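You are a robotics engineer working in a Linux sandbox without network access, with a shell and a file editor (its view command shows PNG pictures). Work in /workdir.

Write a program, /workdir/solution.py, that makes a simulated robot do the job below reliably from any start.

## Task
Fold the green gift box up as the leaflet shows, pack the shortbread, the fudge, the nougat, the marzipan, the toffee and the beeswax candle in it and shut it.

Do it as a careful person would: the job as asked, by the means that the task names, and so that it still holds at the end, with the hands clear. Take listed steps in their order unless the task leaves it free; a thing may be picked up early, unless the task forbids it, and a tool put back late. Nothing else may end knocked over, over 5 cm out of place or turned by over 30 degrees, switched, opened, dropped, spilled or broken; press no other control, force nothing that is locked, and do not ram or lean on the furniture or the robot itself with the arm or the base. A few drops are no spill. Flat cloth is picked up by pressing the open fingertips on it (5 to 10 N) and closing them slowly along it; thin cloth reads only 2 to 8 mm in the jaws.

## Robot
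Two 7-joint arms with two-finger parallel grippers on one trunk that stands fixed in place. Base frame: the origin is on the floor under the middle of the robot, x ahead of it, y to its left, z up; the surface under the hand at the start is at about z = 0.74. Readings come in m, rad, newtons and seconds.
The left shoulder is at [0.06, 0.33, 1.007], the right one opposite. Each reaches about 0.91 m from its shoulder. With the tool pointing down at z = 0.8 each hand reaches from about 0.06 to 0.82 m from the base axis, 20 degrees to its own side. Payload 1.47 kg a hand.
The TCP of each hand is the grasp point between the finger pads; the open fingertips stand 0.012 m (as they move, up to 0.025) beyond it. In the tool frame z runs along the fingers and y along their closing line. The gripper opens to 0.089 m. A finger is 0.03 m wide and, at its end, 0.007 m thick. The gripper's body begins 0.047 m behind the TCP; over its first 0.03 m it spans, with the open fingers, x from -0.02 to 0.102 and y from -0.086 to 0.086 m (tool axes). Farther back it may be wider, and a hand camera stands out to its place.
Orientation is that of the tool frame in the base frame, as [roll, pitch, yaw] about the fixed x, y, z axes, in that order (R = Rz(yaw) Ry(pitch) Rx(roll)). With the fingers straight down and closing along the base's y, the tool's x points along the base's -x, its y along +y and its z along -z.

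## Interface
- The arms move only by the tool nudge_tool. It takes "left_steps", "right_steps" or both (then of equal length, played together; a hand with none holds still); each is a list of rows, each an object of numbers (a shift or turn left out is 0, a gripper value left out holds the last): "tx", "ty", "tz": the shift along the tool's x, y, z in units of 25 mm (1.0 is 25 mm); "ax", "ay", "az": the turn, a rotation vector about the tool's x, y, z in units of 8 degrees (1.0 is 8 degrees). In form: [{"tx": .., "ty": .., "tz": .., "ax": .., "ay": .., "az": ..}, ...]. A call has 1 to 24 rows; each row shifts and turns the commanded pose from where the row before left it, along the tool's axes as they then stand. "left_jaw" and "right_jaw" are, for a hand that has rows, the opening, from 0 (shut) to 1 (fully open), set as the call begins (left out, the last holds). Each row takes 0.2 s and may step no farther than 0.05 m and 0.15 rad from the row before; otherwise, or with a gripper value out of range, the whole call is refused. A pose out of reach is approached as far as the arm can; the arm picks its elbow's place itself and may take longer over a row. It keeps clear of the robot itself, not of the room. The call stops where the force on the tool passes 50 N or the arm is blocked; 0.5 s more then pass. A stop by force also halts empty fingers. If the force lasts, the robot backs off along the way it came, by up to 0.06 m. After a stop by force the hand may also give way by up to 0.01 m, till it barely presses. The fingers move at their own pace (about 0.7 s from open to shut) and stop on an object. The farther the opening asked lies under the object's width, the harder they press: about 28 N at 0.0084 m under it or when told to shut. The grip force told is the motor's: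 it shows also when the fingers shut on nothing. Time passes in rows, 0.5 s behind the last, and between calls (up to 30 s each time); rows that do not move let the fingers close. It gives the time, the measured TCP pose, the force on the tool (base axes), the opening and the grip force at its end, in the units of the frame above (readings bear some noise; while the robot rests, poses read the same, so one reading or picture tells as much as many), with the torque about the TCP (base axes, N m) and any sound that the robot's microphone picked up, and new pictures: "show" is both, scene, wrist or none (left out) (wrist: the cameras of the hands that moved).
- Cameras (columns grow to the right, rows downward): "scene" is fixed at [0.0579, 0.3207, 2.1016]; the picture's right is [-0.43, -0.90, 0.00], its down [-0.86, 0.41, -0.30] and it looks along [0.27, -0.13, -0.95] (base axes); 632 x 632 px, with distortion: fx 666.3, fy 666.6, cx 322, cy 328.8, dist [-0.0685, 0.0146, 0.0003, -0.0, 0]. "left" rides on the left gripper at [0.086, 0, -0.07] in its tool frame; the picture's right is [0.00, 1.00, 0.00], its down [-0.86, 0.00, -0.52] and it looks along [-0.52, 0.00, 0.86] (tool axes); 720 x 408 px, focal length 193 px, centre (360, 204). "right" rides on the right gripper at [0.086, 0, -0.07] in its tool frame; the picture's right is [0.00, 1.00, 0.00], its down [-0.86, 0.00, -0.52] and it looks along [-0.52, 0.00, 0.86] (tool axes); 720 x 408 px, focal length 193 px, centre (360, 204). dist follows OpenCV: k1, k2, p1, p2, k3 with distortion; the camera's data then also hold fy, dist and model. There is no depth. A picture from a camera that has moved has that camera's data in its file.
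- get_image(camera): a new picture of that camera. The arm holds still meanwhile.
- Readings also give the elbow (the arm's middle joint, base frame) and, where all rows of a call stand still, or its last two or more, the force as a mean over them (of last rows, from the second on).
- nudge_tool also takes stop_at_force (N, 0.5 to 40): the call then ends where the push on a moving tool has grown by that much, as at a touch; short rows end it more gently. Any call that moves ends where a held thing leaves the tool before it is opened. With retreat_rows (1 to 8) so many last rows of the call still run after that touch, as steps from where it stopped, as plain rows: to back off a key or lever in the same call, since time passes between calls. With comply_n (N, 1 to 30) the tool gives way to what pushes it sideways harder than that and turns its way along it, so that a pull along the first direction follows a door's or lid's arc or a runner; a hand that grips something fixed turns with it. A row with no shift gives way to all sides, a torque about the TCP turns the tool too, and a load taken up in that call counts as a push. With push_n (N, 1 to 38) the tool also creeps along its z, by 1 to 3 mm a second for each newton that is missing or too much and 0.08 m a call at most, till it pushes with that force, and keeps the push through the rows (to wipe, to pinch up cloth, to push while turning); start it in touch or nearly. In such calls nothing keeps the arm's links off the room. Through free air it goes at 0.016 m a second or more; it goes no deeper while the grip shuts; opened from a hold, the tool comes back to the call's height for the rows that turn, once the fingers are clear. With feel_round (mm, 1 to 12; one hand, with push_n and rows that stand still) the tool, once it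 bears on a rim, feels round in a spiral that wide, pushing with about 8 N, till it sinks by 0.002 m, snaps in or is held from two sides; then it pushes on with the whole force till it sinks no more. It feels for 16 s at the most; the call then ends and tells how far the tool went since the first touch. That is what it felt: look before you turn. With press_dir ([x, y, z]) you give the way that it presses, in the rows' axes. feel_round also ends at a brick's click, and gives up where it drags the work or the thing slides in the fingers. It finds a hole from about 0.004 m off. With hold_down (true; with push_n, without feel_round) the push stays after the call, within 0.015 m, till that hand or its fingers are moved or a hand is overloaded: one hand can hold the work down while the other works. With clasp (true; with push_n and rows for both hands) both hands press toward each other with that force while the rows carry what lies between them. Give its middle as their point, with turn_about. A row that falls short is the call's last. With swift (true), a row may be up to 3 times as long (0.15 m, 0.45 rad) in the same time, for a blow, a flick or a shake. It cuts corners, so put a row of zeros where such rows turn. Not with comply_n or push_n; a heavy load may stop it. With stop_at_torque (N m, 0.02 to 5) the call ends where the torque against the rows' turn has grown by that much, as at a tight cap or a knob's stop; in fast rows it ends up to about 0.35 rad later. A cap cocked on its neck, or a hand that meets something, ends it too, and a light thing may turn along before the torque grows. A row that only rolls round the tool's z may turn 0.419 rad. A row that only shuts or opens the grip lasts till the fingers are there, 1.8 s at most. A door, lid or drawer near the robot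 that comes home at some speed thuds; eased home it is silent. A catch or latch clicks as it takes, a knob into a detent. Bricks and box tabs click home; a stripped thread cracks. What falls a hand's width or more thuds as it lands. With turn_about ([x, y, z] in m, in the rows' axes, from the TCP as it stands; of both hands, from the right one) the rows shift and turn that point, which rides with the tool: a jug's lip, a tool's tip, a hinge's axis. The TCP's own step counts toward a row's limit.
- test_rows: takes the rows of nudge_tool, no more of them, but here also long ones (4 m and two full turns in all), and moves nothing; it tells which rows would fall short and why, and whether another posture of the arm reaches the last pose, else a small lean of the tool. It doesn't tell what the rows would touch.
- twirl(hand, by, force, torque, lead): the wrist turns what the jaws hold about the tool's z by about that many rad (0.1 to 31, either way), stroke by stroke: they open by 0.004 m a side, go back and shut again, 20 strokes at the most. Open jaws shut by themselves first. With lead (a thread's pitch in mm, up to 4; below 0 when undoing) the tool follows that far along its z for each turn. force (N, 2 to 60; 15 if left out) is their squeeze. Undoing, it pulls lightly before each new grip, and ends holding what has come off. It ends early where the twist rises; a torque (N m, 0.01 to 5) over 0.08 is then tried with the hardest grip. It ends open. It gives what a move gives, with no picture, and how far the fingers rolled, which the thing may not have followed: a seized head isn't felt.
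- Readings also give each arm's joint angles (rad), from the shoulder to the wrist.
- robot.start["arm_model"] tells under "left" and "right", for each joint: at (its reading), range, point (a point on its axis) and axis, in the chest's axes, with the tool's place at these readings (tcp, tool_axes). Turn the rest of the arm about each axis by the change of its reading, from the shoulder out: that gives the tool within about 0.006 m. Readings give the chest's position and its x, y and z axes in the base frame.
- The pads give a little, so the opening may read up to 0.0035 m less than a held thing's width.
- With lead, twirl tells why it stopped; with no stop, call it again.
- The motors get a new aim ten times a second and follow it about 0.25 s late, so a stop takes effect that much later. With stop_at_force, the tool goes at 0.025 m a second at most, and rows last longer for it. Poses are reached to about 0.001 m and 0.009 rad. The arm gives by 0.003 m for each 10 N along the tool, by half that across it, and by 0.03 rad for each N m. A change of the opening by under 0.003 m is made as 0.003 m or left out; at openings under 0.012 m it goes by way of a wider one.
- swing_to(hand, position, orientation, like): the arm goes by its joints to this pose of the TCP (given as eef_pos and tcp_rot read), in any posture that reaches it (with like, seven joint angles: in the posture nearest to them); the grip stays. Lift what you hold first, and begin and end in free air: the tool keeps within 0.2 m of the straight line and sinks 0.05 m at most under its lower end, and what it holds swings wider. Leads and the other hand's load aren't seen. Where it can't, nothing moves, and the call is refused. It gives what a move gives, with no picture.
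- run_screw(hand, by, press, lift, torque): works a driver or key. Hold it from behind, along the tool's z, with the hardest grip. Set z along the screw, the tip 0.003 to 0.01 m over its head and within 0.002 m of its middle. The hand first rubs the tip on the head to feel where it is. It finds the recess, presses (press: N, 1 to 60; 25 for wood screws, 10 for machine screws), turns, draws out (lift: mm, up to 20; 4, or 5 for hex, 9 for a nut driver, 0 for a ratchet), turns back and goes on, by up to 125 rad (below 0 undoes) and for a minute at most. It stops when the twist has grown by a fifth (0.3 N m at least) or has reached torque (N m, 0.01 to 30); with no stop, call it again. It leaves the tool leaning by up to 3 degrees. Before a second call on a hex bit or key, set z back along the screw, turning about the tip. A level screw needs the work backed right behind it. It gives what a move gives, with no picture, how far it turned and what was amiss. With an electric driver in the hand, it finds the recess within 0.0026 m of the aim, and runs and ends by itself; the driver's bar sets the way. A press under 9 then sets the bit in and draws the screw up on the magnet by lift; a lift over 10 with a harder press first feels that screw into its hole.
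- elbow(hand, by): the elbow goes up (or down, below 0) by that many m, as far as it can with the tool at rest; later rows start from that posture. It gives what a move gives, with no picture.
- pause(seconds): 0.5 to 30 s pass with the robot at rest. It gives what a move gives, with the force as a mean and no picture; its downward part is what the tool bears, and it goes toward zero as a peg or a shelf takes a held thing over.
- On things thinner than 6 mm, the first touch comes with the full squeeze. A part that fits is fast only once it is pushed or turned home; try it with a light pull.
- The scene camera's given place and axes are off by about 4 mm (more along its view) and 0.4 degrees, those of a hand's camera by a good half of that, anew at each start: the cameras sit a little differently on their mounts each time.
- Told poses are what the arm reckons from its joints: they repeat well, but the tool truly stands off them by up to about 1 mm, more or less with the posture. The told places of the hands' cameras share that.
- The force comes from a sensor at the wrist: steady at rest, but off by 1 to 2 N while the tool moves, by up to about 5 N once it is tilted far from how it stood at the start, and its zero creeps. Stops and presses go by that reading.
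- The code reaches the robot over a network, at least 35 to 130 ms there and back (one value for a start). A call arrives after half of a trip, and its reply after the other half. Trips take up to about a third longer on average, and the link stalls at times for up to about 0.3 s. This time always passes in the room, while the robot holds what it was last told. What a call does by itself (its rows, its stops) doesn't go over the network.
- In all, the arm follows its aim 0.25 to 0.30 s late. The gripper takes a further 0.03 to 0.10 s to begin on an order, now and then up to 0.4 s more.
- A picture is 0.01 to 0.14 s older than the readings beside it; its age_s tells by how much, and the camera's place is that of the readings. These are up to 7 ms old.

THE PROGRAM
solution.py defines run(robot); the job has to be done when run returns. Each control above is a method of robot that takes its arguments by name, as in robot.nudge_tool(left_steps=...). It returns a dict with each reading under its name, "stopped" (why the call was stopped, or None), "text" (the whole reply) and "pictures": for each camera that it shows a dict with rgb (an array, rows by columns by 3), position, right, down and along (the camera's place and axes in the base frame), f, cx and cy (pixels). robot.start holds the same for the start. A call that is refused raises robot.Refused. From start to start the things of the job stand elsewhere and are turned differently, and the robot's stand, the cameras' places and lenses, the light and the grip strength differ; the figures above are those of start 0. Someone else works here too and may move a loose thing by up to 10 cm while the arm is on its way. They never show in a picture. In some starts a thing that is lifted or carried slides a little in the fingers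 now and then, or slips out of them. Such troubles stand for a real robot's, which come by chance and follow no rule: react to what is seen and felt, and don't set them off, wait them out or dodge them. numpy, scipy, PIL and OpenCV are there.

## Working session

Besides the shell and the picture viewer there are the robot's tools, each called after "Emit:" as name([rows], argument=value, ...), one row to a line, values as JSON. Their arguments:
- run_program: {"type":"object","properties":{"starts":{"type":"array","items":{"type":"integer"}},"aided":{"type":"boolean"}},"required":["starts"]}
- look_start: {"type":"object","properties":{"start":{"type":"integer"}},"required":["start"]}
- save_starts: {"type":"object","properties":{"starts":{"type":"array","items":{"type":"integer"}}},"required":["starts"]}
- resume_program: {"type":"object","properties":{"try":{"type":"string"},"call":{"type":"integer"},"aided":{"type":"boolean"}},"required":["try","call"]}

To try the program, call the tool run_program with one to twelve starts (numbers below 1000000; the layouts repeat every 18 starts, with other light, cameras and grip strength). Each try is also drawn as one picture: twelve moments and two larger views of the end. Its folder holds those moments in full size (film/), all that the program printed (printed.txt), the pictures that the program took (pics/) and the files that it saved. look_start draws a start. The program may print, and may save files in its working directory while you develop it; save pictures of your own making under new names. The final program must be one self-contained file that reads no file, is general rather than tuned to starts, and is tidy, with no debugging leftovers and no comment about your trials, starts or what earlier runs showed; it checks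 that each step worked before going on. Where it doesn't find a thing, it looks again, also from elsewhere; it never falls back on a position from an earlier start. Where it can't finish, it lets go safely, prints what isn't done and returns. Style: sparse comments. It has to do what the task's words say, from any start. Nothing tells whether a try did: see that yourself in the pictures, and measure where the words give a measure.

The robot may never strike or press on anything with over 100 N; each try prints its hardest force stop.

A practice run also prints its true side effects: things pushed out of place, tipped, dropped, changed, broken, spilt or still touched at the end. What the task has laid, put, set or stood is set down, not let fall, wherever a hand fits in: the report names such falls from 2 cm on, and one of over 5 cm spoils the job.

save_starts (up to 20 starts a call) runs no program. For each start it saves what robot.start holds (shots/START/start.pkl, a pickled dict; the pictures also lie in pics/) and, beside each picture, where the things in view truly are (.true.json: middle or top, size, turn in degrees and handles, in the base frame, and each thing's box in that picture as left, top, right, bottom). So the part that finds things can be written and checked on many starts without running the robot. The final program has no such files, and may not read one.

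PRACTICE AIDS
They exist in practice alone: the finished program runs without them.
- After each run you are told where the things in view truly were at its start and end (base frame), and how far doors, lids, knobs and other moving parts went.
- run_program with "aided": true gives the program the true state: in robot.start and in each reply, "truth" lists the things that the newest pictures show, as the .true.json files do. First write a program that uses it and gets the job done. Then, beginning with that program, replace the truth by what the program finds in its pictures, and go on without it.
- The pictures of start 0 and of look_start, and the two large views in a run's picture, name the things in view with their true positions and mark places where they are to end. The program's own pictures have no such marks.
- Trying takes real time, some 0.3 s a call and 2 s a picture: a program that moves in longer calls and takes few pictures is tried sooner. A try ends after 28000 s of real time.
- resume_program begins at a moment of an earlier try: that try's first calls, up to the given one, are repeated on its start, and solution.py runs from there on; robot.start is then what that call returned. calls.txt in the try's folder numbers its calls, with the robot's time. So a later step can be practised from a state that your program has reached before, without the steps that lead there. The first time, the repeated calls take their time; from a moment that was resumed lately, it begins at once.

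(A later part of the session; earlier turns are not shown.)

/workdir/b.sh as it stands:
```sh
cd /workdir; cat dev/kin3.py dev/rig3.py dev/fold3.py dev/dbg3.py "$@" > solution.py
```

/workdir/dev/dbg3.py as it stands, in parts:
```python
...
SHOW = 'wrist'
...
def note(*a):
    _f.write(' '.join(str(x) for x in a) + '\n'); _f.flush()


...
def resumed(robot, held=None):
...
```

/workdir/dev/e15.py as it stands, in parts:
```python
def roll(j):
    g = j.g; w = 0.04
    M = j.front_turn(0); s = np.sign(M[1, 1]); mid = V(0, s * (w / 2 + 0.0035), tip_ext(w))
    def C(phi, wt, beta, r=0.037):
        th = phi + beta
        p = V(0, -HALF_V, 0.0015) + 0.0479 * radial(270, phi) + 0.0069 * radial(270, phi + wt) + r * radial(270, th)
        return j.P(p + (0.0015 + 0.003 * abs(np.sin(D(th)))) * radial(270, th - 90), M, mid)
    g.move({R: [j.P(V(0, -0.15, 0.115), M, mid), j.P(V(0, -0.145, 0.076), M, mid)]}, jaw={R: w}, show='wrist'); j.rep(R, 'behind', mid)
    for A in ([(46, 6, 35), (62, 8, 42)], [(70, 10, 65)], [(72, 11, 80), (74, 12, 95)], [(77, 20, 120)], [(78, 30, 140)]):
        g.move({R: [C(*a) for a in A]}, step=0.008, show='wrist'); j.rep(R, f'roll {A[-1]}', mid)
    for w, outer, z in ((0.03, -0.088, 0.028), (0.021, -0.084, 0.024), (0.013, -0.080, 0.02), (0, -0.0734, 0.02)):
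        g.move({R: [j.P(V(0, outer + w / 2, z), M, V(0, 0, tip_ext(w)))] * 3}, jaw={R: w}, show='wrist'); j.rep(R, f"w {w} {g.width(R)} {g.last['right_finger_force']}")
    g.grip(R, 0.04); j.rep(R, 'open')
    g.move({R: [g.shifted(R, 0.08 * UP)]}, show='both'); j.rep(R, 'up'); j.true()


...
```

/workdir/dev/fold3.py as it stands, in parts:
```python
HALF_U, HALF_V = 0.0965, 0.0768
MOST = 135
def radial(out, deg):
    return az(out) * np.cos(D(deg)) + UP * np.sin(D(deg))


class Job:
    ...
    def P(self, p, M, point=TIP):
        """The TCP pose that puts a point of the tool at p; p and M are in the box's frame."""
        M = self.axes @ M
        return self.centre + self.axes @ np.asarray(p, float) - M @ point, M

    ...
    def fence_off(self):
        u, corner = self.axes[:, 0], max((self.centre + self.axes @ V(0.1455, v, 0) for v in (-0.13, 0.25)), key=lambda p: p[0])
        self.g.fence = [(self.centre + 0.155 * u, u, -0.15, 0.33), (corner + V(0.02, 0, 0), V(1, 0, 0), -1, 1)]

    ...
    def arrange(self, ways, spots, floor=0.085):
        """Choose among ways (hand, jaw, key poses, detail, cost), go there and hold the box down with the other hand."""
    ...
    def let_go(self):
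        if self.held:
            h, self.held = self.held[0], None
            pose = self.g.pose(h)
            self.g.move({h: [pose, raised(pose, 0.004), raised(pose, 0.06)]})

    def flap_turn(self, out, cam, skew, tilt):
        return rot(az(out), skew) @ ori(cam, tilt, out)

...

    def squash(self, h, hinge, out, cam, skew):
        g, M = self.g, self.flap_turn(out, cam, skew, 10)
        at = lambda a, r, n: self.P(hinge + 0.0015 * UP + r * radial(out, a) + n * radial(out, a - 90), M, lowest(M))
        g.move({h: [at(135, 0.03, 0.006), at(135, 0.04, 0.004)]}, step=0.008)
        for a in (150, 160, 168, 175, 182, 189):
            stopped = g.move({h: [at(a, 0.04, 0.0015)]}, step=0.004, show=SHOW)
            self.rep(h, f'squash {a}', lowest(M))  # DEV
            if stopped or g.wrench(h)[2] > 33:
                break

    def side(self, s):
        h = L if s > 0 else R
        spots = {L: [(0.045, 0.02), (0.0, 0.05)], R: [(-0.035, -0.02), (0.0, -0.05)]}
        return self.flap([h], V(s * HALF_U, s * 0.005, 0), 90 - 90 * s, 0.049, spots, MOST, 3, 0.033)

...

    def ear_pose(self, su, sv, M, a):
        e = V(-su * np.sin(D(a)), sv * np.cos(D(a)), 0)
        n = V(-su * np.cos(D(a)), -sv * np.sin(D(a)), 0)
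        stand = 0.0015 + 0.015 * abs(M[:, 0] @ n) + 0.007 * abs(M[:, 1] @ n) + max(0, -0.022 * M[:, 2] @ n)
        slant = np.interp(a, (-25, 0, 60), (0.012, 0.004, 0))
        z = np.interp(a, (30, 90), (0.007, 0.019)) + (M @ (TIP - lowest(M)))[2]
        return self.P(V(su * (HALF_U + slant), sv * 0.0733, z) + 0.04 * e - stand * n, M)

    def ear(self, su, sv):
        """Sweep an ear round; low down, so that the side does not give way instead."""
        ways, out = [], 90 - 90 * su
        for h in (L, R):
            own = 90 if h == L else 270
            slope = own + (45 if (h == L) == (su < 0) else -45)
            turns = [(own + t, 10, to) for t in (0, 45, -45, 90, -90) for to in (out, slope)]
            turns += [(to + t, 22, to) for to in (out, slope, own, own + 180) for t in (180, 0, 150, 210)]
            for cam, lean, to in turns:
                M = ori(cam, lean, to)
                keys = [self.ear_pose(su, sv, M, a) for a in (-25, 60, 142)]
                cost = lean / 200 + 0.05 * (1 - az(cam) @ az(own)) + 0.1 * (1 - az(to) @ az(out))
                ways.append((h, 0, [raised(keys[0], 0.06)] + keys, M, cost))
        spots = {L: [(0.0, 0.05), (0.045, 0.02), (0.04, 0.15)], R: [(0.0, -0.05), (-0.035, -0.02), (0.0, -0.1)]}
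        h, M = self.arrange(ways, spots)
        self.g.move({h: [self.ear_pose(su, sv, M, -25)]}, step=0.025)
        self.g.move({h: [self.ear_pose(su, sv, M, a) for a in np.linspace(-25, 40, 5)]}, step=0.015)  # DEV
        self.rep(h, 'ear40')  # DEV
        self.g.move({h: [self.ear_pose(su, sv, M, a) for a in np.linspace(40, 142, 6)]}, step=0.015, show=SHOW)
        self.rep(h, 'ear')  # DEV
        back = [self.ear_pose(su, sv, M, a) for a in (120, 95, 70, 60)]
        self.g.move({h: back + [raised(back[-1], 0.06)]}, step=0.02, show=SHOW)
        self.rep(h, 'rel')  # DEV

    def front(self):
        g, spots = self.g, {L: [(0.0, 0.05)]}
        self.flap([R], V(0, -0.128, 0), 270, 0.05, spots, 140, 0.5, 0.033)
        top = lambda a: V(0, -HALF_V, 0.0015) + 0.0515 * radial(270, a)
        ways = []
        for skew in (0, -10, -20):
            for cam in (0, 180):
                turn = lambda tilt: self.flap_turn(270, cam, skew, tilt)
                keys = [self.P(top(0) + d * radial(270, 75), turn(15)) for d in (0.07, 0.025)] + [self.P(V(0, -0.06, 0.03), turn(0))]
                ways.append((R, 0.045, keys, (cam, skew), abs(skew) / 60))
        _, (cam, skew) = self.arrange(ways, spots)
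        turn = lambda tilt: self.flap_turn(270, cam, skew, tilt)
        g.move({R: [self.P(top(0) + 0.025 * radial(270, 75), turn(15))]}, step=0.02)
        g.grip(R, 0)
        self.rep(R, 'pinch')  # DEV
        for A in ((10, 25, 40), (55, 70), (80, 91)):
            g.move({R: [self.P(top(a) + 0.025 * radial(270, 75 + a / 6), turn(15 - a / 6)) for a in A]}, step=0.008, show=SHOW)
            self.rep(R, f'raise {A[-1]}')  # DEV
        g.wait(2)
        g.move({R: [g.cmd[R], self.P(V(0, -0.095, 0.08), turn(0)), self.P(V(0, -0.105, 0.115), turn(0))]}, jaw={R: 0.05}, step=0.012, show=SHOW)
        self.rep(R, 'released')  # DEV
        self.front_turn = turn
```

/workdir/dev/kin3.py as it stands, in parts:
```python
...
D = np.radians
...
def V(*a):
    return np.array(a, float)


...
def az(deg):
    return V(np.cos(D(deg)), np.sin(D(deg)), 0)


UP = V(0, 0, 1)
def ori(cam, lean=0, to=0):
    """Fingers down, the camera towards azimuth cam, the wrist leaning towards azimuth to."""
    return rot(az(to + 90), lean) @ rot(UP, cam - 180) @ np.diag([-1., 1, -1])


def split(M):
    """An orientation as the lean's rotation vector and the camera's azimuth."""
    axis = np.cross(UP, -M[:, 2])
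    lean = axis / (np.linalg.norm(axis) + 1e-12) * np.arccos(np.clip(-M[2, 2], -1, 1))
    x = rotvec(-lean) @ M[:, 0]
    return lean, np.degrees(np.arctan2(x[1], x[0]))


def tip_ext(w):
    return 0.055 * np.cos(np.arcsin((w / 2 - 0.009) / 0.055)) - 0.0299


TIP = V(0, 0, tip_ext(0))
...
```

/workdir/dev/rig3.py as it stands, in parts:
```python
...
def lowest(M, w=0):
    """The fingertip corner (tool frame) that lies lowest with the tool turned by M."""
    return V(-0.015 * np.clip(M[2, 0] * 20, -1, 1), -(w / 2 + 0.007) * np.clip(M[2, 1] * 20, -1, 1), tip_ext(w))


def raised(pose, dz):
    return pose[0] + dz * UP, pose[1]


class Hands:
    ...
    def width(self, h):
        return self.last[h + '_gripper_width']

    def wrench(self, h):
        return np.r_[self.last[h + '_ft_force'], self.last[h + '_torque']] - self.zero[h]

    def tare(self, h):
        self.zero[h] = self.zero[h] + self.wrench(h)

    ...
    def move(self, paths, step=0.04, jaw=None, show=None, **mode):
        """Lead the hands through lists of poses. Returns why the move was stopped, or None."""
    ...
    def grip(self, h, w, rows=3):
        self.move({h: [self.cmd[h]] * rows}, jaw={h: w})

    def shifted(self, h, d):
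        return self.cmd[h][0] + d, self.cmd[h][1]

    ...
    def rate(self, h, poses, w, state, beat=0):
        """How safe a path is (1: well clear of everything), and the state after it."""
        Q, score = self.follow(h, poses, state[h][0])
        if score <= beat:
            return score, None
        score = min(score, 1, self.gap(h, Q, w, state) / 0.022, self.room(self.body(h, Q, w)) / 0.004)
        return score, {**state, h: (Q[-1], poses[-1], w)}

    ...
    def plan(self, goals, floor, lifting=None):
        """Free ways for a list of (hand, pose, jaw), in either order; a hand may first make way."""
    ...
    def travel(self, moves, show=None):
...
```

```bash
cd /workdir; for s in 3 5; do cut -c1-200 runs/023_start$s/log.txt; done
```

```text
arrange right score 1.00 cost 0.02 0.15 moves 2 hold (0.045, 0.02) 90.0 [-25.   0.   0.]
#6 hold t=21.9 l p=[44.8 20.2  2.2] F=[-0.3  0.3 31. ]  
#8 in t=24.5 r p=[-144.1   -4.1    0.2] F=[-3.  -0.9  3.1]  
#9 in t=25.7 r p=[-143.1   -4.1   -0.1] F=[-12.1  -1.5   4.3]  
#10 a42 t=27.4 r p=[-131.    -5.2   27.8] F=[-13.3  -0.    3.7]  ls=36
#11 a72 t=29.1 r p=[-108.2   -5.2   45.2] F=[-9.2 -1.3 13.7]  ls=70
#12 off t=30.9 r p=[-149.    -5.    61.1] F=[-0.1  0.  -0.1]  ls=33
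#14 over t=35.2 r p=[-80.2  -4.4  25. ] F=[-3.9 -0.8  2.8]  ls=127
#16 squash 150 t=38.1 r p=[-63.9  -4.9  27.6] F=[-7.7 -4.4 10.8]  ls=145 lfe=-22 lbe=-22
#17 squash 160 t=39.1 r p=[-60.6  -4.9  22.8] F=[-9.  -5.5 12. ]  ls=152 lfe=-46 lbe=-46
#18 squash 168 t=40.2 r p=[-58.1  -4.9  16.7] F=[-8.4 -3.8 11.9]  ls=160 lfe=-76 lbe=-76
   GAP 0.015
#19 squash 175 t=41.2 r p=[-57.5  -4.8  15.7] F=[-11.2  -7.1  18.7]  ls=161 lfe=-79 lbe=-79
   GAP 0.015
#20 squash 182 t=42.2 r p=[-57.3  -4.7  15.2] F=[-14.1 -10.6  27.1]  ls=162 lfe=-79 lbe=-79
   GAP 0.015
#21 squash 189 t=43.3 r p=[-57.2  -4.9  15.1] F=[-16.9 -14.   34.8]  ls=162 lfe=-79 lbe=-79
#23 rel t=49.7 r p=[-119.4   -5.3   73.2] F=[-0.4 -0.2 -0.3]  ls=96 lfe=-44 lbe=-44
box moved [3.1 0.7 0. ] 6.0 0 [0.424, 0.121, 0.741]
#27 pinch t=55.4 r p=[-95.5   0.3  27.4] F=[0.1 0.1 0.2]  ls=90 lbe=-44 lfe=-44
box moved [ 0.7 -1.4  0. ] 6.0 0 [0.39, 0.116, 0.742]
arrange left score 1.00 cost 0.00 0.15 moves 2 hold (0.0, -0.05) -90.0 [25. -0.  0.]
#35 hold t=71.6 r p=[  0.8 -49.7   2. ] F=[ 0.7  1.8 31.3]  ls=90 lfe=-44
#37 in t=74.2 l p=[143.3   5.2   0.7] F=[2.5 0.3 1.1]  ls=90 lfe=-44
#38 in t=75.4 l p=[139.7   6.5   3.2] F=[10.9  0.3 -0.4]  rs=3 ls=90 lfe=-44
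#39 a42 t=77.1 l p=[125.1   7.2  31.1] F=[11.5  1.4  4.4]  rs=40 ls=90 lfe=-44
#40 a72 t=78.3 l p=[106.6   6.8  44.5] F=[ 9.5  2.2 13. ]  rs=67 ls=90 lfe=-44
#41 off t=80.1 l p=[147.3   5.5  61.4] F=[-0.2  0.1  0.2]  rs=32 ls=90 lfe=-44
#43 over t=84.4 l p=[79.6  4.3 25.9] F=[ 3.2 -0.2  3.6]  rs=122 ls=90 lfe=-44
#45 squash 150 t=87.3 l p=[64.6  5.  29. ] F=[6.  2.7 7.1]  rs=142 rfe=-15 rbe=-15 ls=90 lfe=-44
#46 squash 160 t=88.3 l p=[62.   4.8 25.3] F=[ 3.7  3.9 13.4]  rs=147 rfe=-28 rbe=-28 ls=90
#47 squash 168 t=89.3 l p=[59.   4.5 19.8] F=[ 2.4  3.7 12.9]  rs=155 rbe=-57 rfe=-57 ls=90
#48 squash 175 t=90.4 l p=[57.1  4.6 15.6] F=[-0.6  5.2 17.7]  rs=161 rbe=-77 rfe=-77 ls=90
   GAP 0.015
#49 squash 182 t=91.4 l p=[56.8  4.5 15.2] F=[-3.   7.5 26. ]  rs=162 rbe=-79 rfe=-79 ls=90
#50 squash 189 t=92.5 l p=[58.4  3.7 14.2] F=[-5.4  8.6 36.5]  rs=162 rbe=-79 rfe=-79 ls=90
#52 rel t=98.9 l p=[117.    5.6  74. ] F=[-0.2 -0.1 -0.2]  rs=96 ls=90 rbe=-44 rfe=-44 lfe=-44
box moved [-5.1 -0.5  0. ] 7.0 0 [0.385, 0.115, 0.741]
arrange right score 1.00 cost 0.00 0.15 moves 2 hold (0.045, 0.02) 90.0 [-25.   0.   0.]
#6 hold t=20.3 l p=[45.8 19.8  3.2] F=[ 1.3  0.3 31.6]  
#8 in t=23.7 r p=[-143.5   -4.2    0.2] F=[-2.6  1.1  2. ]  
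#9 in t=25.5 r p=[-141.7   -4.4   -0.4] F=[-15.2  -1.4   5.4]  
#10 a42 t=27.1 r p=[-131.3   -4.7   25.6] F=[-14.5  -1.    3.9]  ls=32
#11 a72 t=28.3 r p=[-108.6   -5.    44.3] F=[-9.2 -0.6 12.5]  ls=69
#12 off t=30.1 r p=[-147.6   -4.    61.5] F=[0.1 0.  0. ]  ls=32
#14 over t=34.3 r p=[-77.9  -3.8  25.5] F=[-4.2 -0.2  1.5]  ls=128
#16 squash 150 t=37.3 r p=[-61.5  -4.4  28.3] F=[-9.5 -1.5  7.9]  ls=144 lfe=-20 lbe=-20
#17 squash 160 t=38.5 r p=[-58.7  -4.3  24. ] F=[-10.8  -1.9  10.2]  ls=151 lfe=-41 lbe=-41
   GAP 0.014
#18 squash 168 t=39.5 r p=[-55.3  -4.4  17.5] F=[-8.  -1.3  8.5]  ls=160 lfe=-73 lbe=-73
   GAP 0.013
#19 squash 175 t=40.8 r p=[-55.   -4.4  16.3] F=[-11.8  -2.3  13.6]  ls=161 lfe=-78 lbe=-78
   GAP 0.013
#20 squash 182 t=41.8 r p=[-54.5  -4.3  15.7] F=[-17.   -4.   20.3]  ls=162 lfe=-79 lbe=-79
   GAP 0.013
#21 squash 189 t=42.8 r p=[-54.3  -4.3  15.4] F=[-18.7  -4.6  25.2]  ls=162 lfe=-79 lbe=-79
   GAP 0.013
#23 rel t=49.3 r p=[-118.8   -4.1   72.9] F=[-0.3  0.4 -0.6]  ls=96 lfe=-44 lbe=-44
box moved [3.6 0.3 0. ] 29.0 0 [0.584, 0.222, 0.741]
#27 pinch t=54.9 r p=[-95.7   0.6  27.6] F=[0.  0.  0.2]  ls=90 lbe=-44 lfe=-44
box moved [ 0.5 -0.3  0. ] 29.0 0 [0.554, 0.205, 0.742]
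arrange left score 1.00 cost 0.00 0.15 moves 2 hold (0.0, -0.05) -90.0 [25. -0.  0.]
#34 hold t=67.6 r p=[ -0.1 -48.7   1.8] F=[-0.5 -0.3 31.3]  ls=90 lfe=-44
#36 in t=70.2 l p=[144.5   5.4   1.4] F=[ 4.8 -0.6  0.1]  ls=90 lfe=-44
#37 in t=71.4 l p=[141.9   6.6   4.1] F=[12.1 -0.2 -1. ]  rs=3 ls=90 lfe=-44
#38 a42 t=73.0 l p=[128.7   8.5  30.9] F=[12.4  0.3  3.6]  rs=38 ls=90 lfe=-44
#39 a72 t=74.2 l p=[108.6   8.   45.7] F=[ 8.9  1.  12.1]  rs=68 ls=90 lfe=-44
#40 off t=76.1 l p=[148.6   5.4  61.6] F=[-0.1  0.3 -0.2]  rs=32 ls=90 lfe=-44
#42 over t=80.3 l p=[80.9  4.9 26.4] F=[2.6 1.6 2.9]  rs=125 ls=90 lfe=-44
#44 squash 150 t=83.2 l p=[67.6  4.6 29.5] F=[7.4 1.4 6.9]  rs=143 rfe=-16 rbe=-16 ls=90 lfe=-44
#45 squash 160 t=84.2 l p=[65.3  4.8 26.2] F=[ 5.3  3.  11.8]  rs=147 rfe=-28 rbe=-28 ls=90
#46 squash 168 t=85.2 l p=[62.5  4.5 22. ] F=[ 3.5  3.1 13.1]  rs=153 rbe=-50 rfe=-50 ls=90
#47 squash 175 t=86.2 l p=[60.4  4.6 16.7] F=[ 1.1  3.6 14.8]  rs=160 rbe=-76 rfe=-76 ls=90
#48 squash 182 t=87.2 l p=[60.3  4.5 16. ] F=[-1.1  5.8 21.8]  rs=161 rbe=-79 rfe=-79 ls=90
#49 squash 189 t=88.2 l p=[61.6  3.7 15.3] F=[-2.6  7.  28. ]  rs=162 rbe=-79 rfe=-79 ls=90
#51 rel t=95.4 l p=[119.4   5.4  73.2] F=[-0.2  0.2 -0.4]  rs=95 ls=90 rbe=-44 rfe=-44 lfe=-44
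box moved [-3.6 -0.3  0. ] 30.0 0 [0.551, 0.203, 0.741]
```

```bash
cd /workdir; python - <<'E'
s=open('dev/fold3.py').read()
a=s.index("    def squash(self"); b=s.index("    def side(self, s):")
s=s[:a]+'''    def squash(self, h, hinge, out, cam, skew):
        g, M = self.g, self.flap_turn(out, cam, skew, 14)
        at = lambda a, r, n: self.P(hinge + 0.0015 * UP + r * radial(out, a) + n * radial(out, a - 90), M, lowest(M))
        g.move({h: [at(135, 0.032, 0.003), at(150, 0.038, 0.0015), at(160, 0.04, 0.0015), at(169, 0.04, 0.0015)]}, step=0.005, show=SHOW)
        self.rep(h, 'squash', lowest(M))  # DEV

'''+s[b:]
a=s.index("    def ear_pose(self"); b=s.index("    def front(self):")
s=s[:a]+'''    def ear_pose(self, su, sv, M, a):
        e = V(-su * np.sin(D(a)), sv * np.cos(D(a)), 0)
        n = V(-su * np.cos(D(a)), -sv * np.sin(D(a)), 0)
        stand = 0.0015 + 0.015 * abs(M[:, 0] @ n) + 0.007 * abs(M[:, 1] @ n) + max(0, -0.022 * M[:, 2] @ n)
        slant = np.interp(a, (-58, -35), (0.004, 0))
        z = np.interp(a, (40, 100), (0.007, 0.019)) + (M @ (TIP - lowest(M)))[2]
        return self.P(V(su * HALF_U, sv * 0.0733, z) + 0.04 * e - (stand + slant) * n, M)

    def ear(self, su, sv):
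        """Sweep an ear round; low down, so that the side does not give way instead."""
        ways, out = [], 90 - 90 * su
        for h in (L, R):
            own = 90 if h == L else 270
            for to in (out + su * sv * t for t in (0, 35, 70, -30)):
                for cam, lean in [(own + t, 10) for t in (0, 45, -45, 90, -90)] + [(to + t, 20) for t in (180, 0, 150, 210)]:
                    M = ori(cam, lean, to)
                    keys = [self.ear_pose(su, sv, M, a) for a in (-58, 0, 60, 163)]
                    cost = lean / 200 + 0.05 * (1 - az(cam) @ az(own)) + 0.1 * (1 - az(to) @ az(out + su * sv * 15))
                    ways.append((h, 0, [raised(keys[0], 0.06)] + keys, M, cost))
        spots = {L: [(0.0, 0.05), (0.045, 0.02), (0.04, 0.15)], R: [(0.0, -0.05), (-0.035, -0.02), (0.0, -0.1)]}
        h, M = self.arrange(ways, spots)
        note('ear', su, sv, np.round(split(M)[1]), np.round(np.degrees(split(M)[0])))  # DEV
        self.g.move({h: [self.ear_pose(su, sv, M, -58)]}, step=0.025)
        self.g.move({h: [self.ear_pose(su, sv, M, a) for a in np.linspace(-58, 20, 5)]}, step=0.018, show=SHOW)  # DEV
        self.rep(h, 'ear20')  # DEV
        self.g.move({h: [self.ear_pose(su, sv, M, a) for a in np.linspace(20, 163, 8)]}, step=0.018, show=SHOW)
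        self.rep(h, 'ear')  # DEV
        back = [self.ear_pose(su, sv, M, a) for a in (140, 115, 90, 72)]
        self.g.move({h: back + [raised(back[-1], 0.06)]}, step=0.02, show=SHOW)
        self.rep(h, 'rel')  # DEV

'''+s[b:]
s=s.replace("spots, MOST, 3, 0.033)","spots, MOST, 2, 0.033)")
open('dev/fold3.py','w').write(s)
s=open('dev/e15.py').read()
s=s.replace("([(46, 6, 35), (62, 8, 42)], [(70, 10, 65)], [(72, 11, 80), (74, 12, 95)], [(77, 20, 120)], [(78, 30, 140)])","([(46, 4, 35), (64, 5, 45)], [(77, 6, 62)], [(82, 7, 80), (84, 9, 98)], [(85, 12, 118)], [(85, 20, 138)])")
s=s.replace("((0.03, -0.088, 0.028), (0.021, -0.084, 0.024), (0.013, -0.080, 0.02), (0, -0.0734, 0.02))","((0.03, -0.084, 0.026), (0.021, -0.081, 0.022), (0.013, -0.079, 0.02), (0, -0.0734, 0.02))")
open('dev/e15.py','w').write(s)
E
sh b.sh dev/e15.py; export OMP_NUM_THREADS=1; python dev/fake.py 3 5 7 17
```

```text
3 ok t=192 cpu=15 gap=0.021 R1.0/02* L0.9/00* L1.0/06 R1.0/07* R1.0/07 R1.0/06 R1.0/00* R1.0/00 []
5 ok t=192 cpu=5 gap=0.020 R1.0/00* L1.0/00* L1.0/06 L1.0/05 R1.0/05* L1.0/08* R0.9/00* R1.0/00 []
7 ok t=218 cpu=21 gap=0.002 R1.0/02* L0.7/00* L1.0/06 R0.4/08** R0.9/05* R1.0/06 R1.0/00 R0.9/00 [(61, 'gap', np.float64(0.002))]
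17 ok t=194 cpu=17 gap=0.011 R1.0/02* L1.0/00* L1.0/06 R1.0/09* R1.0/07* R1.0/06 R0.9/00 R0.8/00 []
```

Emit:
run_program(starts=[3,5], aided=true)

```text
start 3: the program ran to its end; ended at 200 s after 100 calls; force stops 0; side effects: none; picture: runs/024_start3/film.png
truly, at the start (base frame, m): green gift box middle [0.421, 0.12, 0.741], turned 6.0 degrees; shortbread middle [0.309, -0.157, 0.75], turned 174.0 degrees; green gift box inside top [0.421, 0.122, 0.743], turned 6.0 degrees; fudge middle [0.313, -0.075, 0.75], turned -84.0 degrees; nougat middle [0.259, -0.07, 0.75], turned -96.0 degrees; marzipan middle [0.376, -0.163, 0.749], turned 100.0 degrees; toffee middle [0.414, -0.238, 0.749], turned -97.0 degrees; beeswax candle middle [0.287, -0.229, 0.75], turned 101.0 degrees; orange flat plug middle [0.403, -0.343, 0.745], turned -95.0 degrees; brushroll leaflet middle [0.652, -0.2, 0.873], turned 85.0 degrees; orange round plug middle [0.4, -0.389, 0.746], turned -95.0 degrees; orange charging lead middle [0.303, -0.358, 0.742]; green gift box left side middle [0.301, 0.108, 0.741], turned to -0.0 degrees (shut 90.0, open 0.0); green gift box front wall middle [0.431, 0.02, 0.741], turned to -0.0 degrees (shut 90.0, open 0.0); green gift box left front ear middle [0.311, 0.006, 0.741], turned to -0.0 degrees (shut 90.0, open 0.0); green gift box inner wall middle [0.437, -0.034, 0.741], turned to -0.0 degrees (shut 90.0, open 0.0)
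truly, at the end (base frame, m): green gift box middle [0.388, 0.117, 0.742], turned 7.0 degrees; shortbread middle [0.309, -0.157, 0.75], turned 174.0 degrees; green gift box inside top [0.388, 0.118, 0.743], turned 7.0 degrees; fudge middle [0.306, -0.078, 0.75], turned -76.0 degrees; nougat middle [0.259, -0.07, 0.75], turned -96.0 degrees; marzipan middle [0.376, -0.163, 0.749], turned 100.0 degrees; toffee middle [0.414, -0.238, 0.749], turned -97.0 degrees; beeswax candle middle [0.287, -0.229, 0.75], turned 101.0 degrees; green gift box inner wall middle [0.399, 0.026, 0.801], turned to 69.4 degrees (shut 90.0, open 0.0); green gift box wall top middle [0.401, 0.009, 0.782], turned to 17.3 degrees (shut 90.0, open 0.0); green gift box right back ear middle [0.45, 0.2, 0.767], turned to 84.8 degrees (shut 90.0, open 0.0); green gift box left back ear middle [0.309, 0.185, 0.767], turned to 81.3 degrees (shut 90.0, open 0.0); green gift box back wall middle [0.376, 0.217, 0.742], turned to -0.0 degrees (shut 90.0, open 0.0); green gift box front wall middle [0.399, 0.025, 0.76], turned to 51.3 degrees (shut 90.0, open 0.0); green gift box right front ear middle [0.465, 0.049, 0.767], turned to 85.0 degrees (shut 90.0, open 0.0); green gift box left front ear middle [0.329, 0.033, 0.767], turned to 85.0 degrees (shut 90.0, open 0.0)
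truly, parts that move: green gift box left side turns from 90 (shut) to 0 (open) degrees: -0 at the start, -0 to 159.8 on the way, 87.1 at the end; green gift box front wall turns from 90 (shut) to 0 (open) degrees: -0 at the start, -0 to 90.5 on the way, 51.3 at the end; green gift box left front ear turns from 90 (shut) to 0 (open) degrees: -0 at the start, -74.8 to 158 on the way, 85 at the end; green gift box inner wall turns from 90 (shut) to 0 (open) degrees: -0 at the start, -0.4 to 125.9 on the way, 69.4 at the end; green gift box back wall turns from 90 (shut) to 0 (open) degrees: -0 at the start, -0 to -0 on the way, -0 at the end; green gift box lid turns from 90 (shut) to 0 (open) degrees: 0 at the start, 0 to 0.1 on the way, 0 at the end; green gift box right back ear turns from 90 (shut) to 0 (open) degrees: 0 at the start, -71.2 to 161.6 on the way, 84.8 at the end; green gift box left back ear turns from 90 (shut) to 0 (open) degrees: 0 at the start, -74.8 to 159.9 on the way, 81.3 at the end

start 5: the program ran to its end; ended at 219 s after 111 calls; force stops 0; side effects: none; picture: runs/024_start5/film.png
truly, at the start (base frame, m): green gift box middle [0.581, 0.22, 0.741], turned 29.0 degrees; shortbread middle [0.499, -0.187, 0.75], turned -46.0 degrees; green gift box inside top [0.58, 0.222, 0.743], turned 29.0 degrees; fudge middle [0.567, -0.1, 0.75], turned 175.0 degrees; nougat middle [0.707, -0.118, 0.75], turned 145.0 degrees; marzipan middle [0.494, -0.011, 0.749], turned -10.0 degrees; toffee middle [0.571, -0.041, 0.749], turned -109.0 degrees; beeswax candle middle [0.708, 0.018, 0.75], turned -120.0 degrees; orange charging lead middle [0.523, -0.258, 0.742]; orange flat plug middle [0.623, -0.238, 0.745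], turned -92.0 degrees; orange round plug middle [0.622, -0.284, 0.746], turned -92.0 degrees; green gift box left back ear middle [0.427, 0.25, 0.741], turned to 0.0 degrees (shut 90.0, open 0.0); red flat plug middle [0.62, -0.338, 0.745], turned -92.0 degrees; green gift box left side middle [0.476, 0.162, 0.741], turned to -0.0 degrees (shut 90.0, open 0.0); red charging lead middle [0.52, -0.358, 0.742]; green gift box back wall middle [0.533, 0.309, 0.741], turned to -0.0 degrees (shut 90.0, open 0.0)
truly, at the end (base frame, m): green gift box middle [0.554, 0.206, 0.742], turned 31.0 degrees; shortbread middle [0.499, -0.187, 0.75], turned -46.0 degrees; green gift box inside top [0.553, 0.208, 0.743], turned 31.0 degrees; fudge middle [0.567, -0.1, 0.75], turned 175.0 degrees; nougat middle [0.707, -0.118, 0.75], turned 145.0 degrees; marzipan middle [0.494, -0.011, 0.749], turned -10.0 degrees; toffee middle [0.571, -0.041, 0.749], turned -109.0 degrees; beeswax candle middle [0.708, 0.018, 0.75], turned -120.0 degrees; green gift box inner wall middle [0.6, 0.13, 0.8], turned to 71.5 degrees (shut 90.0, open 0.0); green gift box wall top middle [0.609, 0.114, 0.782], turned to 20.6 degrees (shut 90.0, open 0.0); green gift box left back ear middle [0.454, 0.235, 0.767], turned to 85.1 degrees (shut 90.0, open 0.0); green gift box right back ear middle [0.575, 0.309, 0.767], turned to 81.2 degrees (shut 90.0, open 0.0); green gift box back wall middle [0.502, 0.293, 0.742], turned to 0.0 degrees (shut 90.0, open 0.0); green gift box front wall middle [0.601, 0.128, 0.76], turned to 51.5 degrees (shut 90.0, open 0.0); green gift box right front ear middle [0.651, 0.177, 0.767], turned to 85.2 degrees (shut 90.0, open 0.0); green gift box left front ear middle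 [0.534, 0.106, 0.767], turned to 85.2 degrees (shut 90.0, open 0.0)
truly, parts that move: green gift box left back ear turns from 90 (shut) to 0 (open) degrees: 0 at the start, -71.5 to 160.6 on the way, 85.1 at the end; green gift box left side turns from 90 (shut) to 0 (open) degrees: -0 at the start, -0 to 158.7 on the way, 87.3 at the end; green gift box back wall turns from 90 (shut) to 0 (open) degrees: -0 at the start, -0 to 0.1 on the way, 0 at the end; green gift box right back ear turns from 90 (shut) to 0 (open) degrees: 0 at the start, -70.2 to 160.9 on the way, 81.2 at the end; green gift box right side turns from 90 (shut) to 0 (open) degrees: 0 at the start, 0 to 158.4 on the way, 87.3 at the end; green gift box lid turns from 90 (shut) to 0 (open) degrees: -0 at the start, -0 to 0.1 on the way, 0 at the end; green gift box right lid wing turns from 90 (shut) to 0 (open) degrees: 0 at the start, 0 to 0.1 on the way, 0.1 at the end; green gift box left front ear turns from 90 (shut) to 0 (open) degrees: -0 at the start, -71.5 to 157.6 on the way, 85.2 at the end
```

```bash
cd /workdir; for s in 3 5; do cut -c1-200 runs/024_start$s/log.txt | grep -vE " (in|a42|a72|off|hold) t|^box|GAP"; done
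```

```text
arrange right score 1.00 cost 0.02 0.15 moves 2 hold (0.045, 0.02) 90.0 [-25.   0.   0.]
#14 over t=35.2 r p=[-79.9  -4.5  25.2] F=[-3.9 -1.   2.8]  ls=127
#15 squash t=38.1 r p=[-65.6  -2.5  16.7] F=[-15.8  -3.6  11.9]  ls=156 lfe=-60 lbe=-60 rfe=1
#17 rel t=43.5 r p=[-118.6   -5.2   74. ] F=[-0.4 -0.6  0. ]  ls=89 lfe=-39 lbe=-39 rfe=1
#21 pinch t=49.0 r p=[-95.3  -0.5  27.3] F=[0.  0.3 0.1]  ls=90 lbe=-39 lfe=-38
arrange left score 1.00 cost 0.00 0.15 moves 2 hold (0.0, -0.05) -90.0 [25. -0.  0.]
#37 over t=77.7 l p=[78.7  3.7 26. ] F=[2.5 0.8 3.1]  rs=126 rfe=1 ls=89 lfe=-38
#38 squash t=80.6 l p=[65.8  3.6 22. ] F=[11.6  2.7 13.5]  rs=149 rbe=-32 rfe=-32 ls=89 lfe=-38
#40 rel t=86.0 l p=[116.5   4.4  74.5] F=[-0.4 -0.3 -0.2]  rs=88 ls=89 rbe=-35 rfe=-35 lfe=-38
arrange left score 1.00 cost 0.06 0.00 moves 1 hold (0.0, -0.05) -90.0 [25. -0.  0.]
ear 1 1 90.0 [-6.  8.  0.]
#43 ear20 t=91.5 l p=[ 95.2 114.1   9.6] F=[ 0.5  0.6 -0.5]  rbe=24 rs=88 ls=89
#44 ear t=94.5 l p=[70.9 38.5 22.2] F=[-0.7 -0.  -0.2]  rbe=162 rs=82 ls=89 rfe=-35
#45 rel t=97.3 l p=[ 64.1 101.5  76.3] F=[-0.1  0.1 -0.1]  rbe=85 rs=82 ls=89 rfe=-35
arrange right score 1.00 cost 0.05 0.15 moves 2 hold (0.04, 0.15) 90.0 [-25.   0.   0.]
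ear -1 1 -90.0 [ -0. -10.   0.]
#52 ear20 t=110.8 r p=[-93.5 115.3   8.6] F=[-0.4  0.2  0.2]  lbe=26 rbe=85 ls=89
#53 ear t=113.2 r p=[-68.5  39.   20.5] F=[0.5 0.6 0.4]  lbe=160 ls=82 rbe=85 lfe=-38
#54 rel t=115.5 r p=[-63.  102.3  75.3] F=[0.1 0.1 0.1]  lbe=81 rbe=85 ls=82
arrange right score 1.00 cost 0.05 0.00 moves 1 hold (0.04, 0.15) 90.0 [-25.   0.   0.]
ear -1 -1 -90.0 [ -0. -10.   0.]
#57 ear20 t=123.2 r p=[ -94.4 -114.7    7.8] F=[-0.6 -0.3  0. ]  lfe=27 rbe=85
#58 ear t=125.6 r p=[-68.7 -39.3  20. ] F=[ 0.1 -0.5  0.3]  lfe=158 ls=78 rbe=85 lbe=81
#59 rel t=127.8 r p=[ -63.4 -101.9   74.1] F=[-0.2 -0.3  0. ]  lfe=81 rbe=85
arrange right score 1.00 cost 0.07 0.00 moves 1 hold (0.04, 0.15) 90.0 [-25.   0.   0.]
ear 1 -1 -135.0 [ 0. 10. -0.]
#62 ear20 t=134.4 r p=[  96.3 -115.3    9.5] F=[ 0.4 -0.1  0.1]  rfe=24 rbe=85
#63 ear t=136.8 r p=[ 65.  -40.8  21.4] F=[-0.3 -0.6  0.2]  rfe=155 rs=80 rbe=85
#64 rel t=138.9 r p=[ 63.1 -99.3  75.9] F=[-0.1  0.3  0.1]  rfe=79 rbe=85 rs=80
arrange right score 1.00 cost 0.00 0.15 moves 2 hold (0.0, 0.05) 90.0 [-25.   0.   0.]
#77 over t=162.8 r p=[   0.7 -111.8   21.8] F=[-0.1 -3.9  1.6]  iw=126 wt=17 fw=4 rbe=85 lbe=81 rfe=79 lfe=80
#79 rel t=166.2 r p=[  -0.2 -151.1   73.5] F=[-0.2 -0.3 -0.2]  iw=66 rbe=85 lbe=81 wt=6 fw=1 rs=80 ls=78
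arrange right score 1.00 cost 0.00 0.00 moves 1 hold (0.0, 0.05) 90.0 [-25.   0.   0.]
#82 pinch t=170.3 r p=[  -0.1 -136.5   24.9] F=[-0.4 -4.3  0.4]  iw=68 wt=6 fw=1 rbe=85 lbe=81 rfe=79 lfe=80
#83 raise 40 t=172.2 r p=[  -0.3 -122.5   57.2] F=[-0.4 -4.2 -2.9]  iw=40 wt=5 fw=37 rbe=85 lbe=81 rfe=79 lfe=80
#84 raise 70 t=173.6 r p=[ -0.1 -98.4  74.3] F=[-0.8 -4.8  0.7]  iw=18 wt=3 fw=67 rbe=85 lbe=81 rfe=84 lfe=83
#85 raise 91 t=175.1 r p=[ -0.2 -77.1  78.2] F=[-1.2 -4.2  2.5]  wt=3 fw=88 rbe=85 lbe=81 rfe=89 lfe=89
#87 released t=180.1 r p=[   0.2 -104.7  115. ] F=[-0.1 -0.2 -0.2]  iw=29 rbe=85 lbe=81 wt=6 rs=80 ls=78 fw=46
#88 behind t=181.5 r p=[   0.  -144.8   75.4] F=[-0.1 -0.6  0. ]  iw=29 rbe=85 lbe=81 wt=6 fw=46 rs=80 ls=78
#89 roll (64, 5, 45) t=183.7 r p=[ -0.2 -91.7  88. ] F=[ 0.5 -1.   0.7]  iw=42 wt=7 rbe=85 lbe=81 fw=62 rs=80 ls=78
#90 roll (77, 6, 62) t=185.2 r p=[  0.  -62.   82.4] F=[ 0.6 -1.3  1. ]  iw=54 wt=9 rbe=85 fw=76 lbe=81 rfe=86 lfe=86
#91 roll (84, 9, 98) t=186.8 r p=[  0.1 -43.2  58.5] F=[ 0.1 -1.2  3.1]  iw=82 wt=12 fw=84 rbe=85 lbe=81 rfe=88 lfe=89
#92 roll (85, 12, 118) t=187.8 r p=[ -0.  -41.1  48.5] F=[-0.4  0.9  5.9]  wt=13 iw=94 fw=87 rbe=85 lbe=81 rfe=89 lfe=91
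#93 roll (85, 20, 138) t=188.9 r p=[  0.  -43.3  37.9] F=[0.7 5.2 4.3]  wt=13 iw=110 fw=89 rfe=89 rbe=85 lfe=89 lbe=81
#94 w 0.03 0.0307 1.5 t=190.1 r p=[ -0.1 -64.3  32.6] F=[-1.7  1.2  9. ]  wt=18 iw=115 fw=90 rfe=90 lfe=90 rbe=85 lbe=81
#95 w 0.021 0.0256 13.3 t=191.9 r p=[  0.2 -65.4  30.2] F=[-3.   0.6 12.2]  wt=22 iw=119 fw=90 rfe=90 lfe=90 rbe=85 lbe=81
#96 w 0.013 0.0192 22.1 t=193.7 r p=[  0.3 -68.2  27.9] F=[-2.8  0.1 12.6]  wt=29 iw=125 fw=90 rfe=90 lfe=90 rbe=85 lbe=81
#97 w 0 0.0157 23.6 t=194.9 r p=[  0.4 -70.2  26.5] F=[-2.8 -1.6 11.5]  wt=38 iw=125 fw=90 rfe=90 lfe=90 rbe=85 lbe=81
#98 open t=197.0 r p=[  0.6 -69.5  26.9] F=[-0.7  1.6  2.3]  wt=28 iw=111 fw=87 rfe=89 lfe=89 rbe=85 lbe=81
#99 up t=198.8 r p=[  0.2 -72.3 100. ] F=[ 0.2 -0.6  0.1]  iw=69 rbe=85 lbe=81 wt=17 fw=51 rs=87 ls=87
arrange right score 1.00 cost 0.00 0.15 moves 2 hold (0.045, 0.02) 90.0 [-25.   0.   0.]
#19 over t=41.4 r p=[-77.7  -4.6  27.5] F=[-3.3 -0.6  2.5]  ls=122
#20 squash t=44.2 r p=[-58.4  -2.8  19. ] F=[-14.7  -0.5  10.9]  ls=155 lfe=-54 lbe=-54
#22 rel t=50.4 r p=[-118.3   -3.9   74.7] F=[0.3 0.1 0.1]  ls=88 lfe=-36 lbe=-37
#26 pinch t=56.7 r p=[-95.2   0.1  29.2] F=[-0.3 -0.3 -0.1]  ls=90 lbe=-37 lfe=-36
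arrange left score 0.71 cost 0.00 0.15 moves 2 hold (-0.035, -0.02) -90.0 [25. -0.  0.]
#41 over t=82.6 l p=[81.2  4.4 25.8] F=[2.7 1.2 2.9]  rs=125 ls=88 lfe=-36
#42 squash t=85.4 l p=[68.6  4.  22.8] F=[11.4  1.1 12.5]  rs=148 ls=88 rbe=-30 rfe=-30 lfe=-36
#44 rel t=91.6 l p=[119.7   4.3  72.8] F=[-0.   0.4 -0.2]  ls=88 rs=87 lfe=-36 rbe=-34 rfe=-34
arrange left score 1.00 cost 0.06 0.00 moves 1 hold (-0.035, -0.02) -90.0 [25. -0.  0.]
ear 1 1 90.0 [-6.  8.  0.]
#47 ear20 t=97.2 l p=[ 95.4 114.3   8.7] F=[ 0.4  0.  -0.3]  rbe=26 ls=88 lfe=-36 rs=87
#48 ear t=99.4 l p=[70.7 38.1 20.8] F=[-0.3  0.2  0.3]  rbe=161 rs=82 ls=88 lfe=-36 lbe=-36
#49 rel t=101.4 l p=[ 63.8 101.9  74.8] F=[-0.   0.1 -0.2]  ls=88 rbe=81 lfe=-36 rs=82 lbe=-36
arrange right score 1.00 cost 0.05 0.15 moves 2 hold (0.04, 0.15) 90.0 [-25.   0.   0.]
resync [-0.3  0.5  2.2] [ 0.008  0.005 -0.001]
ear -1 1 -90.0 [ -0. -10.   0.]
#57 ear20 t=116.7 r p=[-94.2 114.5   7.4] F=[-0.6 -0.1 -0.1]  lbe=25 rbe=81 ls=88
#58 ear t=120.0 r p=[-68.6  39.9  18.6] F=[ 0.7 -0.2  0.1]  lbe=161 ls=82 rbe=81 lfe=-36
#59 rel t=122.2 r p=[-63.6 102.4  72.3] F=[-0.3 -0.3 -0.3]  lbe=85 rbe=81 ls=82
arrange right score 1.00 cost 0.05 0.00 moves 1 hold (0.04, 0.15) 90.0 [-25.   0.   0.]
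ear -1 -1 -90.0 [ -0. -10.   0.]
#62 ear20 t=129.8 r p=[ -94.5 -116.6    8.5] F=[-0.8 -0.2 -0.1]  lfe=26 rbe=81
#63 ear t=132.3 r p=[-68.9 -39.8  20.4] F=[0.2 0.1 0.1]  lfe=158 ls=78 rbe=81 lbe=85
#64 rel t=134.5 r p=[ -63.3 -103.2   74.9] F=[-0.6  0.   0.1]  lfe=80 rbe=81
arrange left score 0.87 cost 0.09 0.21 moves 2 hold (-0.035, -0.02) -90.0 [ 27. -19.   0.]
ear 1 -1 90.0 [ 9.  3. -0.]
#72 ear20 t=150.1 l p=[  95.2 -116.7    9. ] F=[ 0.4 -0.3  0.2]  rfe=25 ls=78 lfe=80 lbe=85 rs=86
#73 ear t=152.5 l p=[ 73.2 -39.6  21.1] F=[-0.5 -0.3  0.4]  rfe=159 rs=79 ls=78 lfe=80 lbe=85 rbe=81
#74 rel t=155.0 l p=[  64.  -103.3   75.5] F=[-0.2  0.1 -0.1]  ls=78 lfe=80 rfe=81 lbe=85
arrange right score 1.00 cost 0.00 0.15 moves 2 hold (0.0, 0.05) 90.0 [-25.   0.   0.]
#87 over t=180.1 r p=[   0.8 -112.6   21.1] F=[ 0.5 -5.   1.7]  iw=124 wt=17 fw=4 lbe=85 rbe=81 rfe=81 lfe=80
#89 rel t=184.2 r p=[   0.3 -151.9   71.1] F=[ 0.2 -0.4 -0.5]  iw=65 lbe=85 rbe=81 wt=7 fw=1 ls=78 rs=79
arrange right score 1.00 cost 0.00 0.00 moves 1 hold (0.0, 0.05) 90.0 [-25.   0.   0.]
resync [ 0.4 -1.  -3. ] [ 0.004  0.006 -0.004]
#93 pinch t=189.1 r p=[   0.1 -136.3   25.5] F=[ 0.4 -2.7  0. ]  iw=67 wt=7 fw=2 lbe=85 rbe=81 lfe=80 rfe=81
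#94 raise 40 t=190.9 r p=[  -0.8 -123.1   56.4] F=[ 1.2 -3.6 -1.9]  iw=41 wt=6 fw=36 lbe=85 rbe=81 lfe=80 rfe=81
#95 raise 70 t=192.3 r p=[ -0.8 -99.3  74.2] F=[-0.5 -3.8 -0.9]  iw=19 wt=4 fw=65 lbe=85 rbe=81 lfe=83 rfe=83
#96 raise 91 t=193.8 r p=[ -0.6 -77.8  79. ] F=[-3.6 -3.5  3.5]  iw=1 wt=3 fw=87 lbe=85 rbe=81 lfe=89 rfe=89
#98 released t=199.7 r p=[  -0.1 -104.7  114.6] F=[-0.2  0.1 -0.2]  iw=30 lbe=85 rbe=81 wt=7 ls=78 rs=79 fw=47
#99 behind t=201.2 r p=[   0.1 -144.9   76. ] F=[-0.1  0.2  0.1]  iw=30 lbe=85 rbe=81 wt=7 ls=78 fw=47 rs=79
#100 roll (64, 5, 45) t=203.5 r p=[ -0.3 -91.6  87.8] F=[-0.5 -0.4 -0.1]  iw=40 wt=7 lbe=85 rbe=81 fw=62 ls=78 rs=79
#101 roll (77, 6, 62) t=204.9 r p=[ -0.2 -62.3  82.1] F=[-0.4 -0.8  0.2]  iw=53 wt=9 lbe=85 fw=76 rbe=81 lfe=86 rfe=86
#102 roll (84, 9, 98) t=206.5 r p=[  0.2 -43.4  57.7] F=[ 0.5 -0.4  2.7]  iw=82 wt=13 fw=83 lbe=85 rbe=81 lfe=89 rfe=88
#103 roll (85, 12, 118) t=207.6 r p=[  0.2 -40.2  51.8] F=[-1.7  2.1  9.6]  iw=88 wt=13 fw=85 lbe=85 rbe=81 rfe=90 lfe=90
#104 roll (85, 20, 138) t=208.6 r p=[  0.1 -44.7  36.1] F=[-0.5  2.9  3.8]  wt=15 iw=112 fw=88 rfe=89 lbe=85 lfe=89 rbe=81
#105 w 0.03 0.03 1.1 t=209.8 r p=[  0.3 -65.2  30.4] F=[-0.2  1.9  5.5]  wt=18 iw=120 fw=90 rfe=90 lfe=90 lbe=85 rbe=81
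#106 w 0.021 0.0236 10.7 t=211.6 r p=[  0.2 -65.9  28.4] F=[-0.9  3.   6.8]  wt=21 iw=124 fw=90 rfe=90 lfe=90 lbe=85 rbe=81
#107 w 0.013 0.0179 14.3 t=213.3 r p=[  0.4 -68.4  26.9] F=[-2.5  2.4  8.1]  wt=32 iw=125 fw=90 rfe=90 lfe=90 lbe=85 rbe=81
#108 w 0 0.0137 23.2 t=214.6 r p=[  0.5 -70.4  25. ] F=[-2.3  1.3  6.4]  wt=43 iw=125 fw=90 rfe=90 lfe=90 lbe=85 rbe=81
#109 open t=216.4 r p=[  1.2 -70.2  25.7] F=[1.2 1.6 2. ]  wt=32 iw=110 fw=87 rfe=89 lfe=89 lbe=85 rbe=81
#110 up t=217.6 r p=[ -0.1 -72.7  99.9] F=[-0.1  0.4  0.2]  iw=72 lbe=85 rbe=81 wt=21 fw=52 ls=87 rs=87
```

```bash
cd /workdir; cat > dev/e17.py <<'E'


def run(robot):
    j = resumed(robot, (L, (0.0, 0.05))); g = j.g
    j.fence_off()
    M = j.axes.T @ g.cmd[R][1]; M = ori(np.round(split(M)[1] / 180) * 180); note(split(M))
    g.jaw[R] = 0
    def at(u, v, z, w, tag, rows=3):
        g.move({R: [j.P(V(u, v, z), M, V(0, 0, tip_ext(w)))] * rows}, jaw={R: w}, show='wrist', step=0.01); j.rep(R, f"{tag} w {w} {g.width(R)} {g.last['right_finger_force']}")
    at(0, -0.069, 0.022, 0.02, 'loosen')
    at(0, -0.069, 0.008, 0.02, 'low')
    at(0, -0.0725, 0.008, 0, 'pinch')
    at(0, -0.073, 0.002, 0, 'drag')
    s = -1 if split(M)[1] == 0 else 1
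    j.let_go()
    best = 0, None
    for to in (90, 90 - 35 * s, 90 - 60 * s, 90 - 90 * s):
        for lean in (25, 33):
            for cam in (0, 60, -60, 90, -90):
                N = ori(to + cam, lean, to)
                pose = j.P(V(0.075 * s, -0.073, 0.05), N, lowest(N))
                sc, moves, state = g.plan([(L, raised(pose, 0.03), 0)], 0.075)
                if sc > 0 and len(moves) == 1:
                    sc = min(sc, g.rate(L, [raised(pose, 0.03), pose], 0, state)[0])
                    if sc > best[0]: best = sc, moves, N, pose, (to, lean, cam)
                if best[0] > 0.7: break
            if best[0] > 0.7: break
        if best[0] > 0.7: break
    sc, moves, N, pose, how = best; note('press', sc, how)
    g.travel(moves); g.move({L: [raised(pose, 0.012)]}); g.tare(L)
    for dz in (0.004, 0, -0.004, -0.007, -0.010):
        g.move({L: [raised(pose, dz)]}, step=0.003, show='wrist'); j.rep(L, f'press {dz} {g.width(R)}', lowest(N))
        if g.wrench(L)[2] > 32: break
    at(0, -0.073, 0.006, 0.016, 'loosen')
    j.rep(L, 'L', lowest(N))
    at(0, -0.073, 0.006, 0, 'pinch')
    j.rep(L, 'L', lowest(N))
    g.move({L: [raised(pose, 0.04)]}, show='wrist'); j.rep(L, 'L up')
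    g.grip(R, 0.04); g.move({R: [g.shifted(R, 0.08 * UP)]}, show='both'); j.rep(R, 'up'); j.true()
E
sh b.sh dev/e17.py
```

```text
(no output)
```

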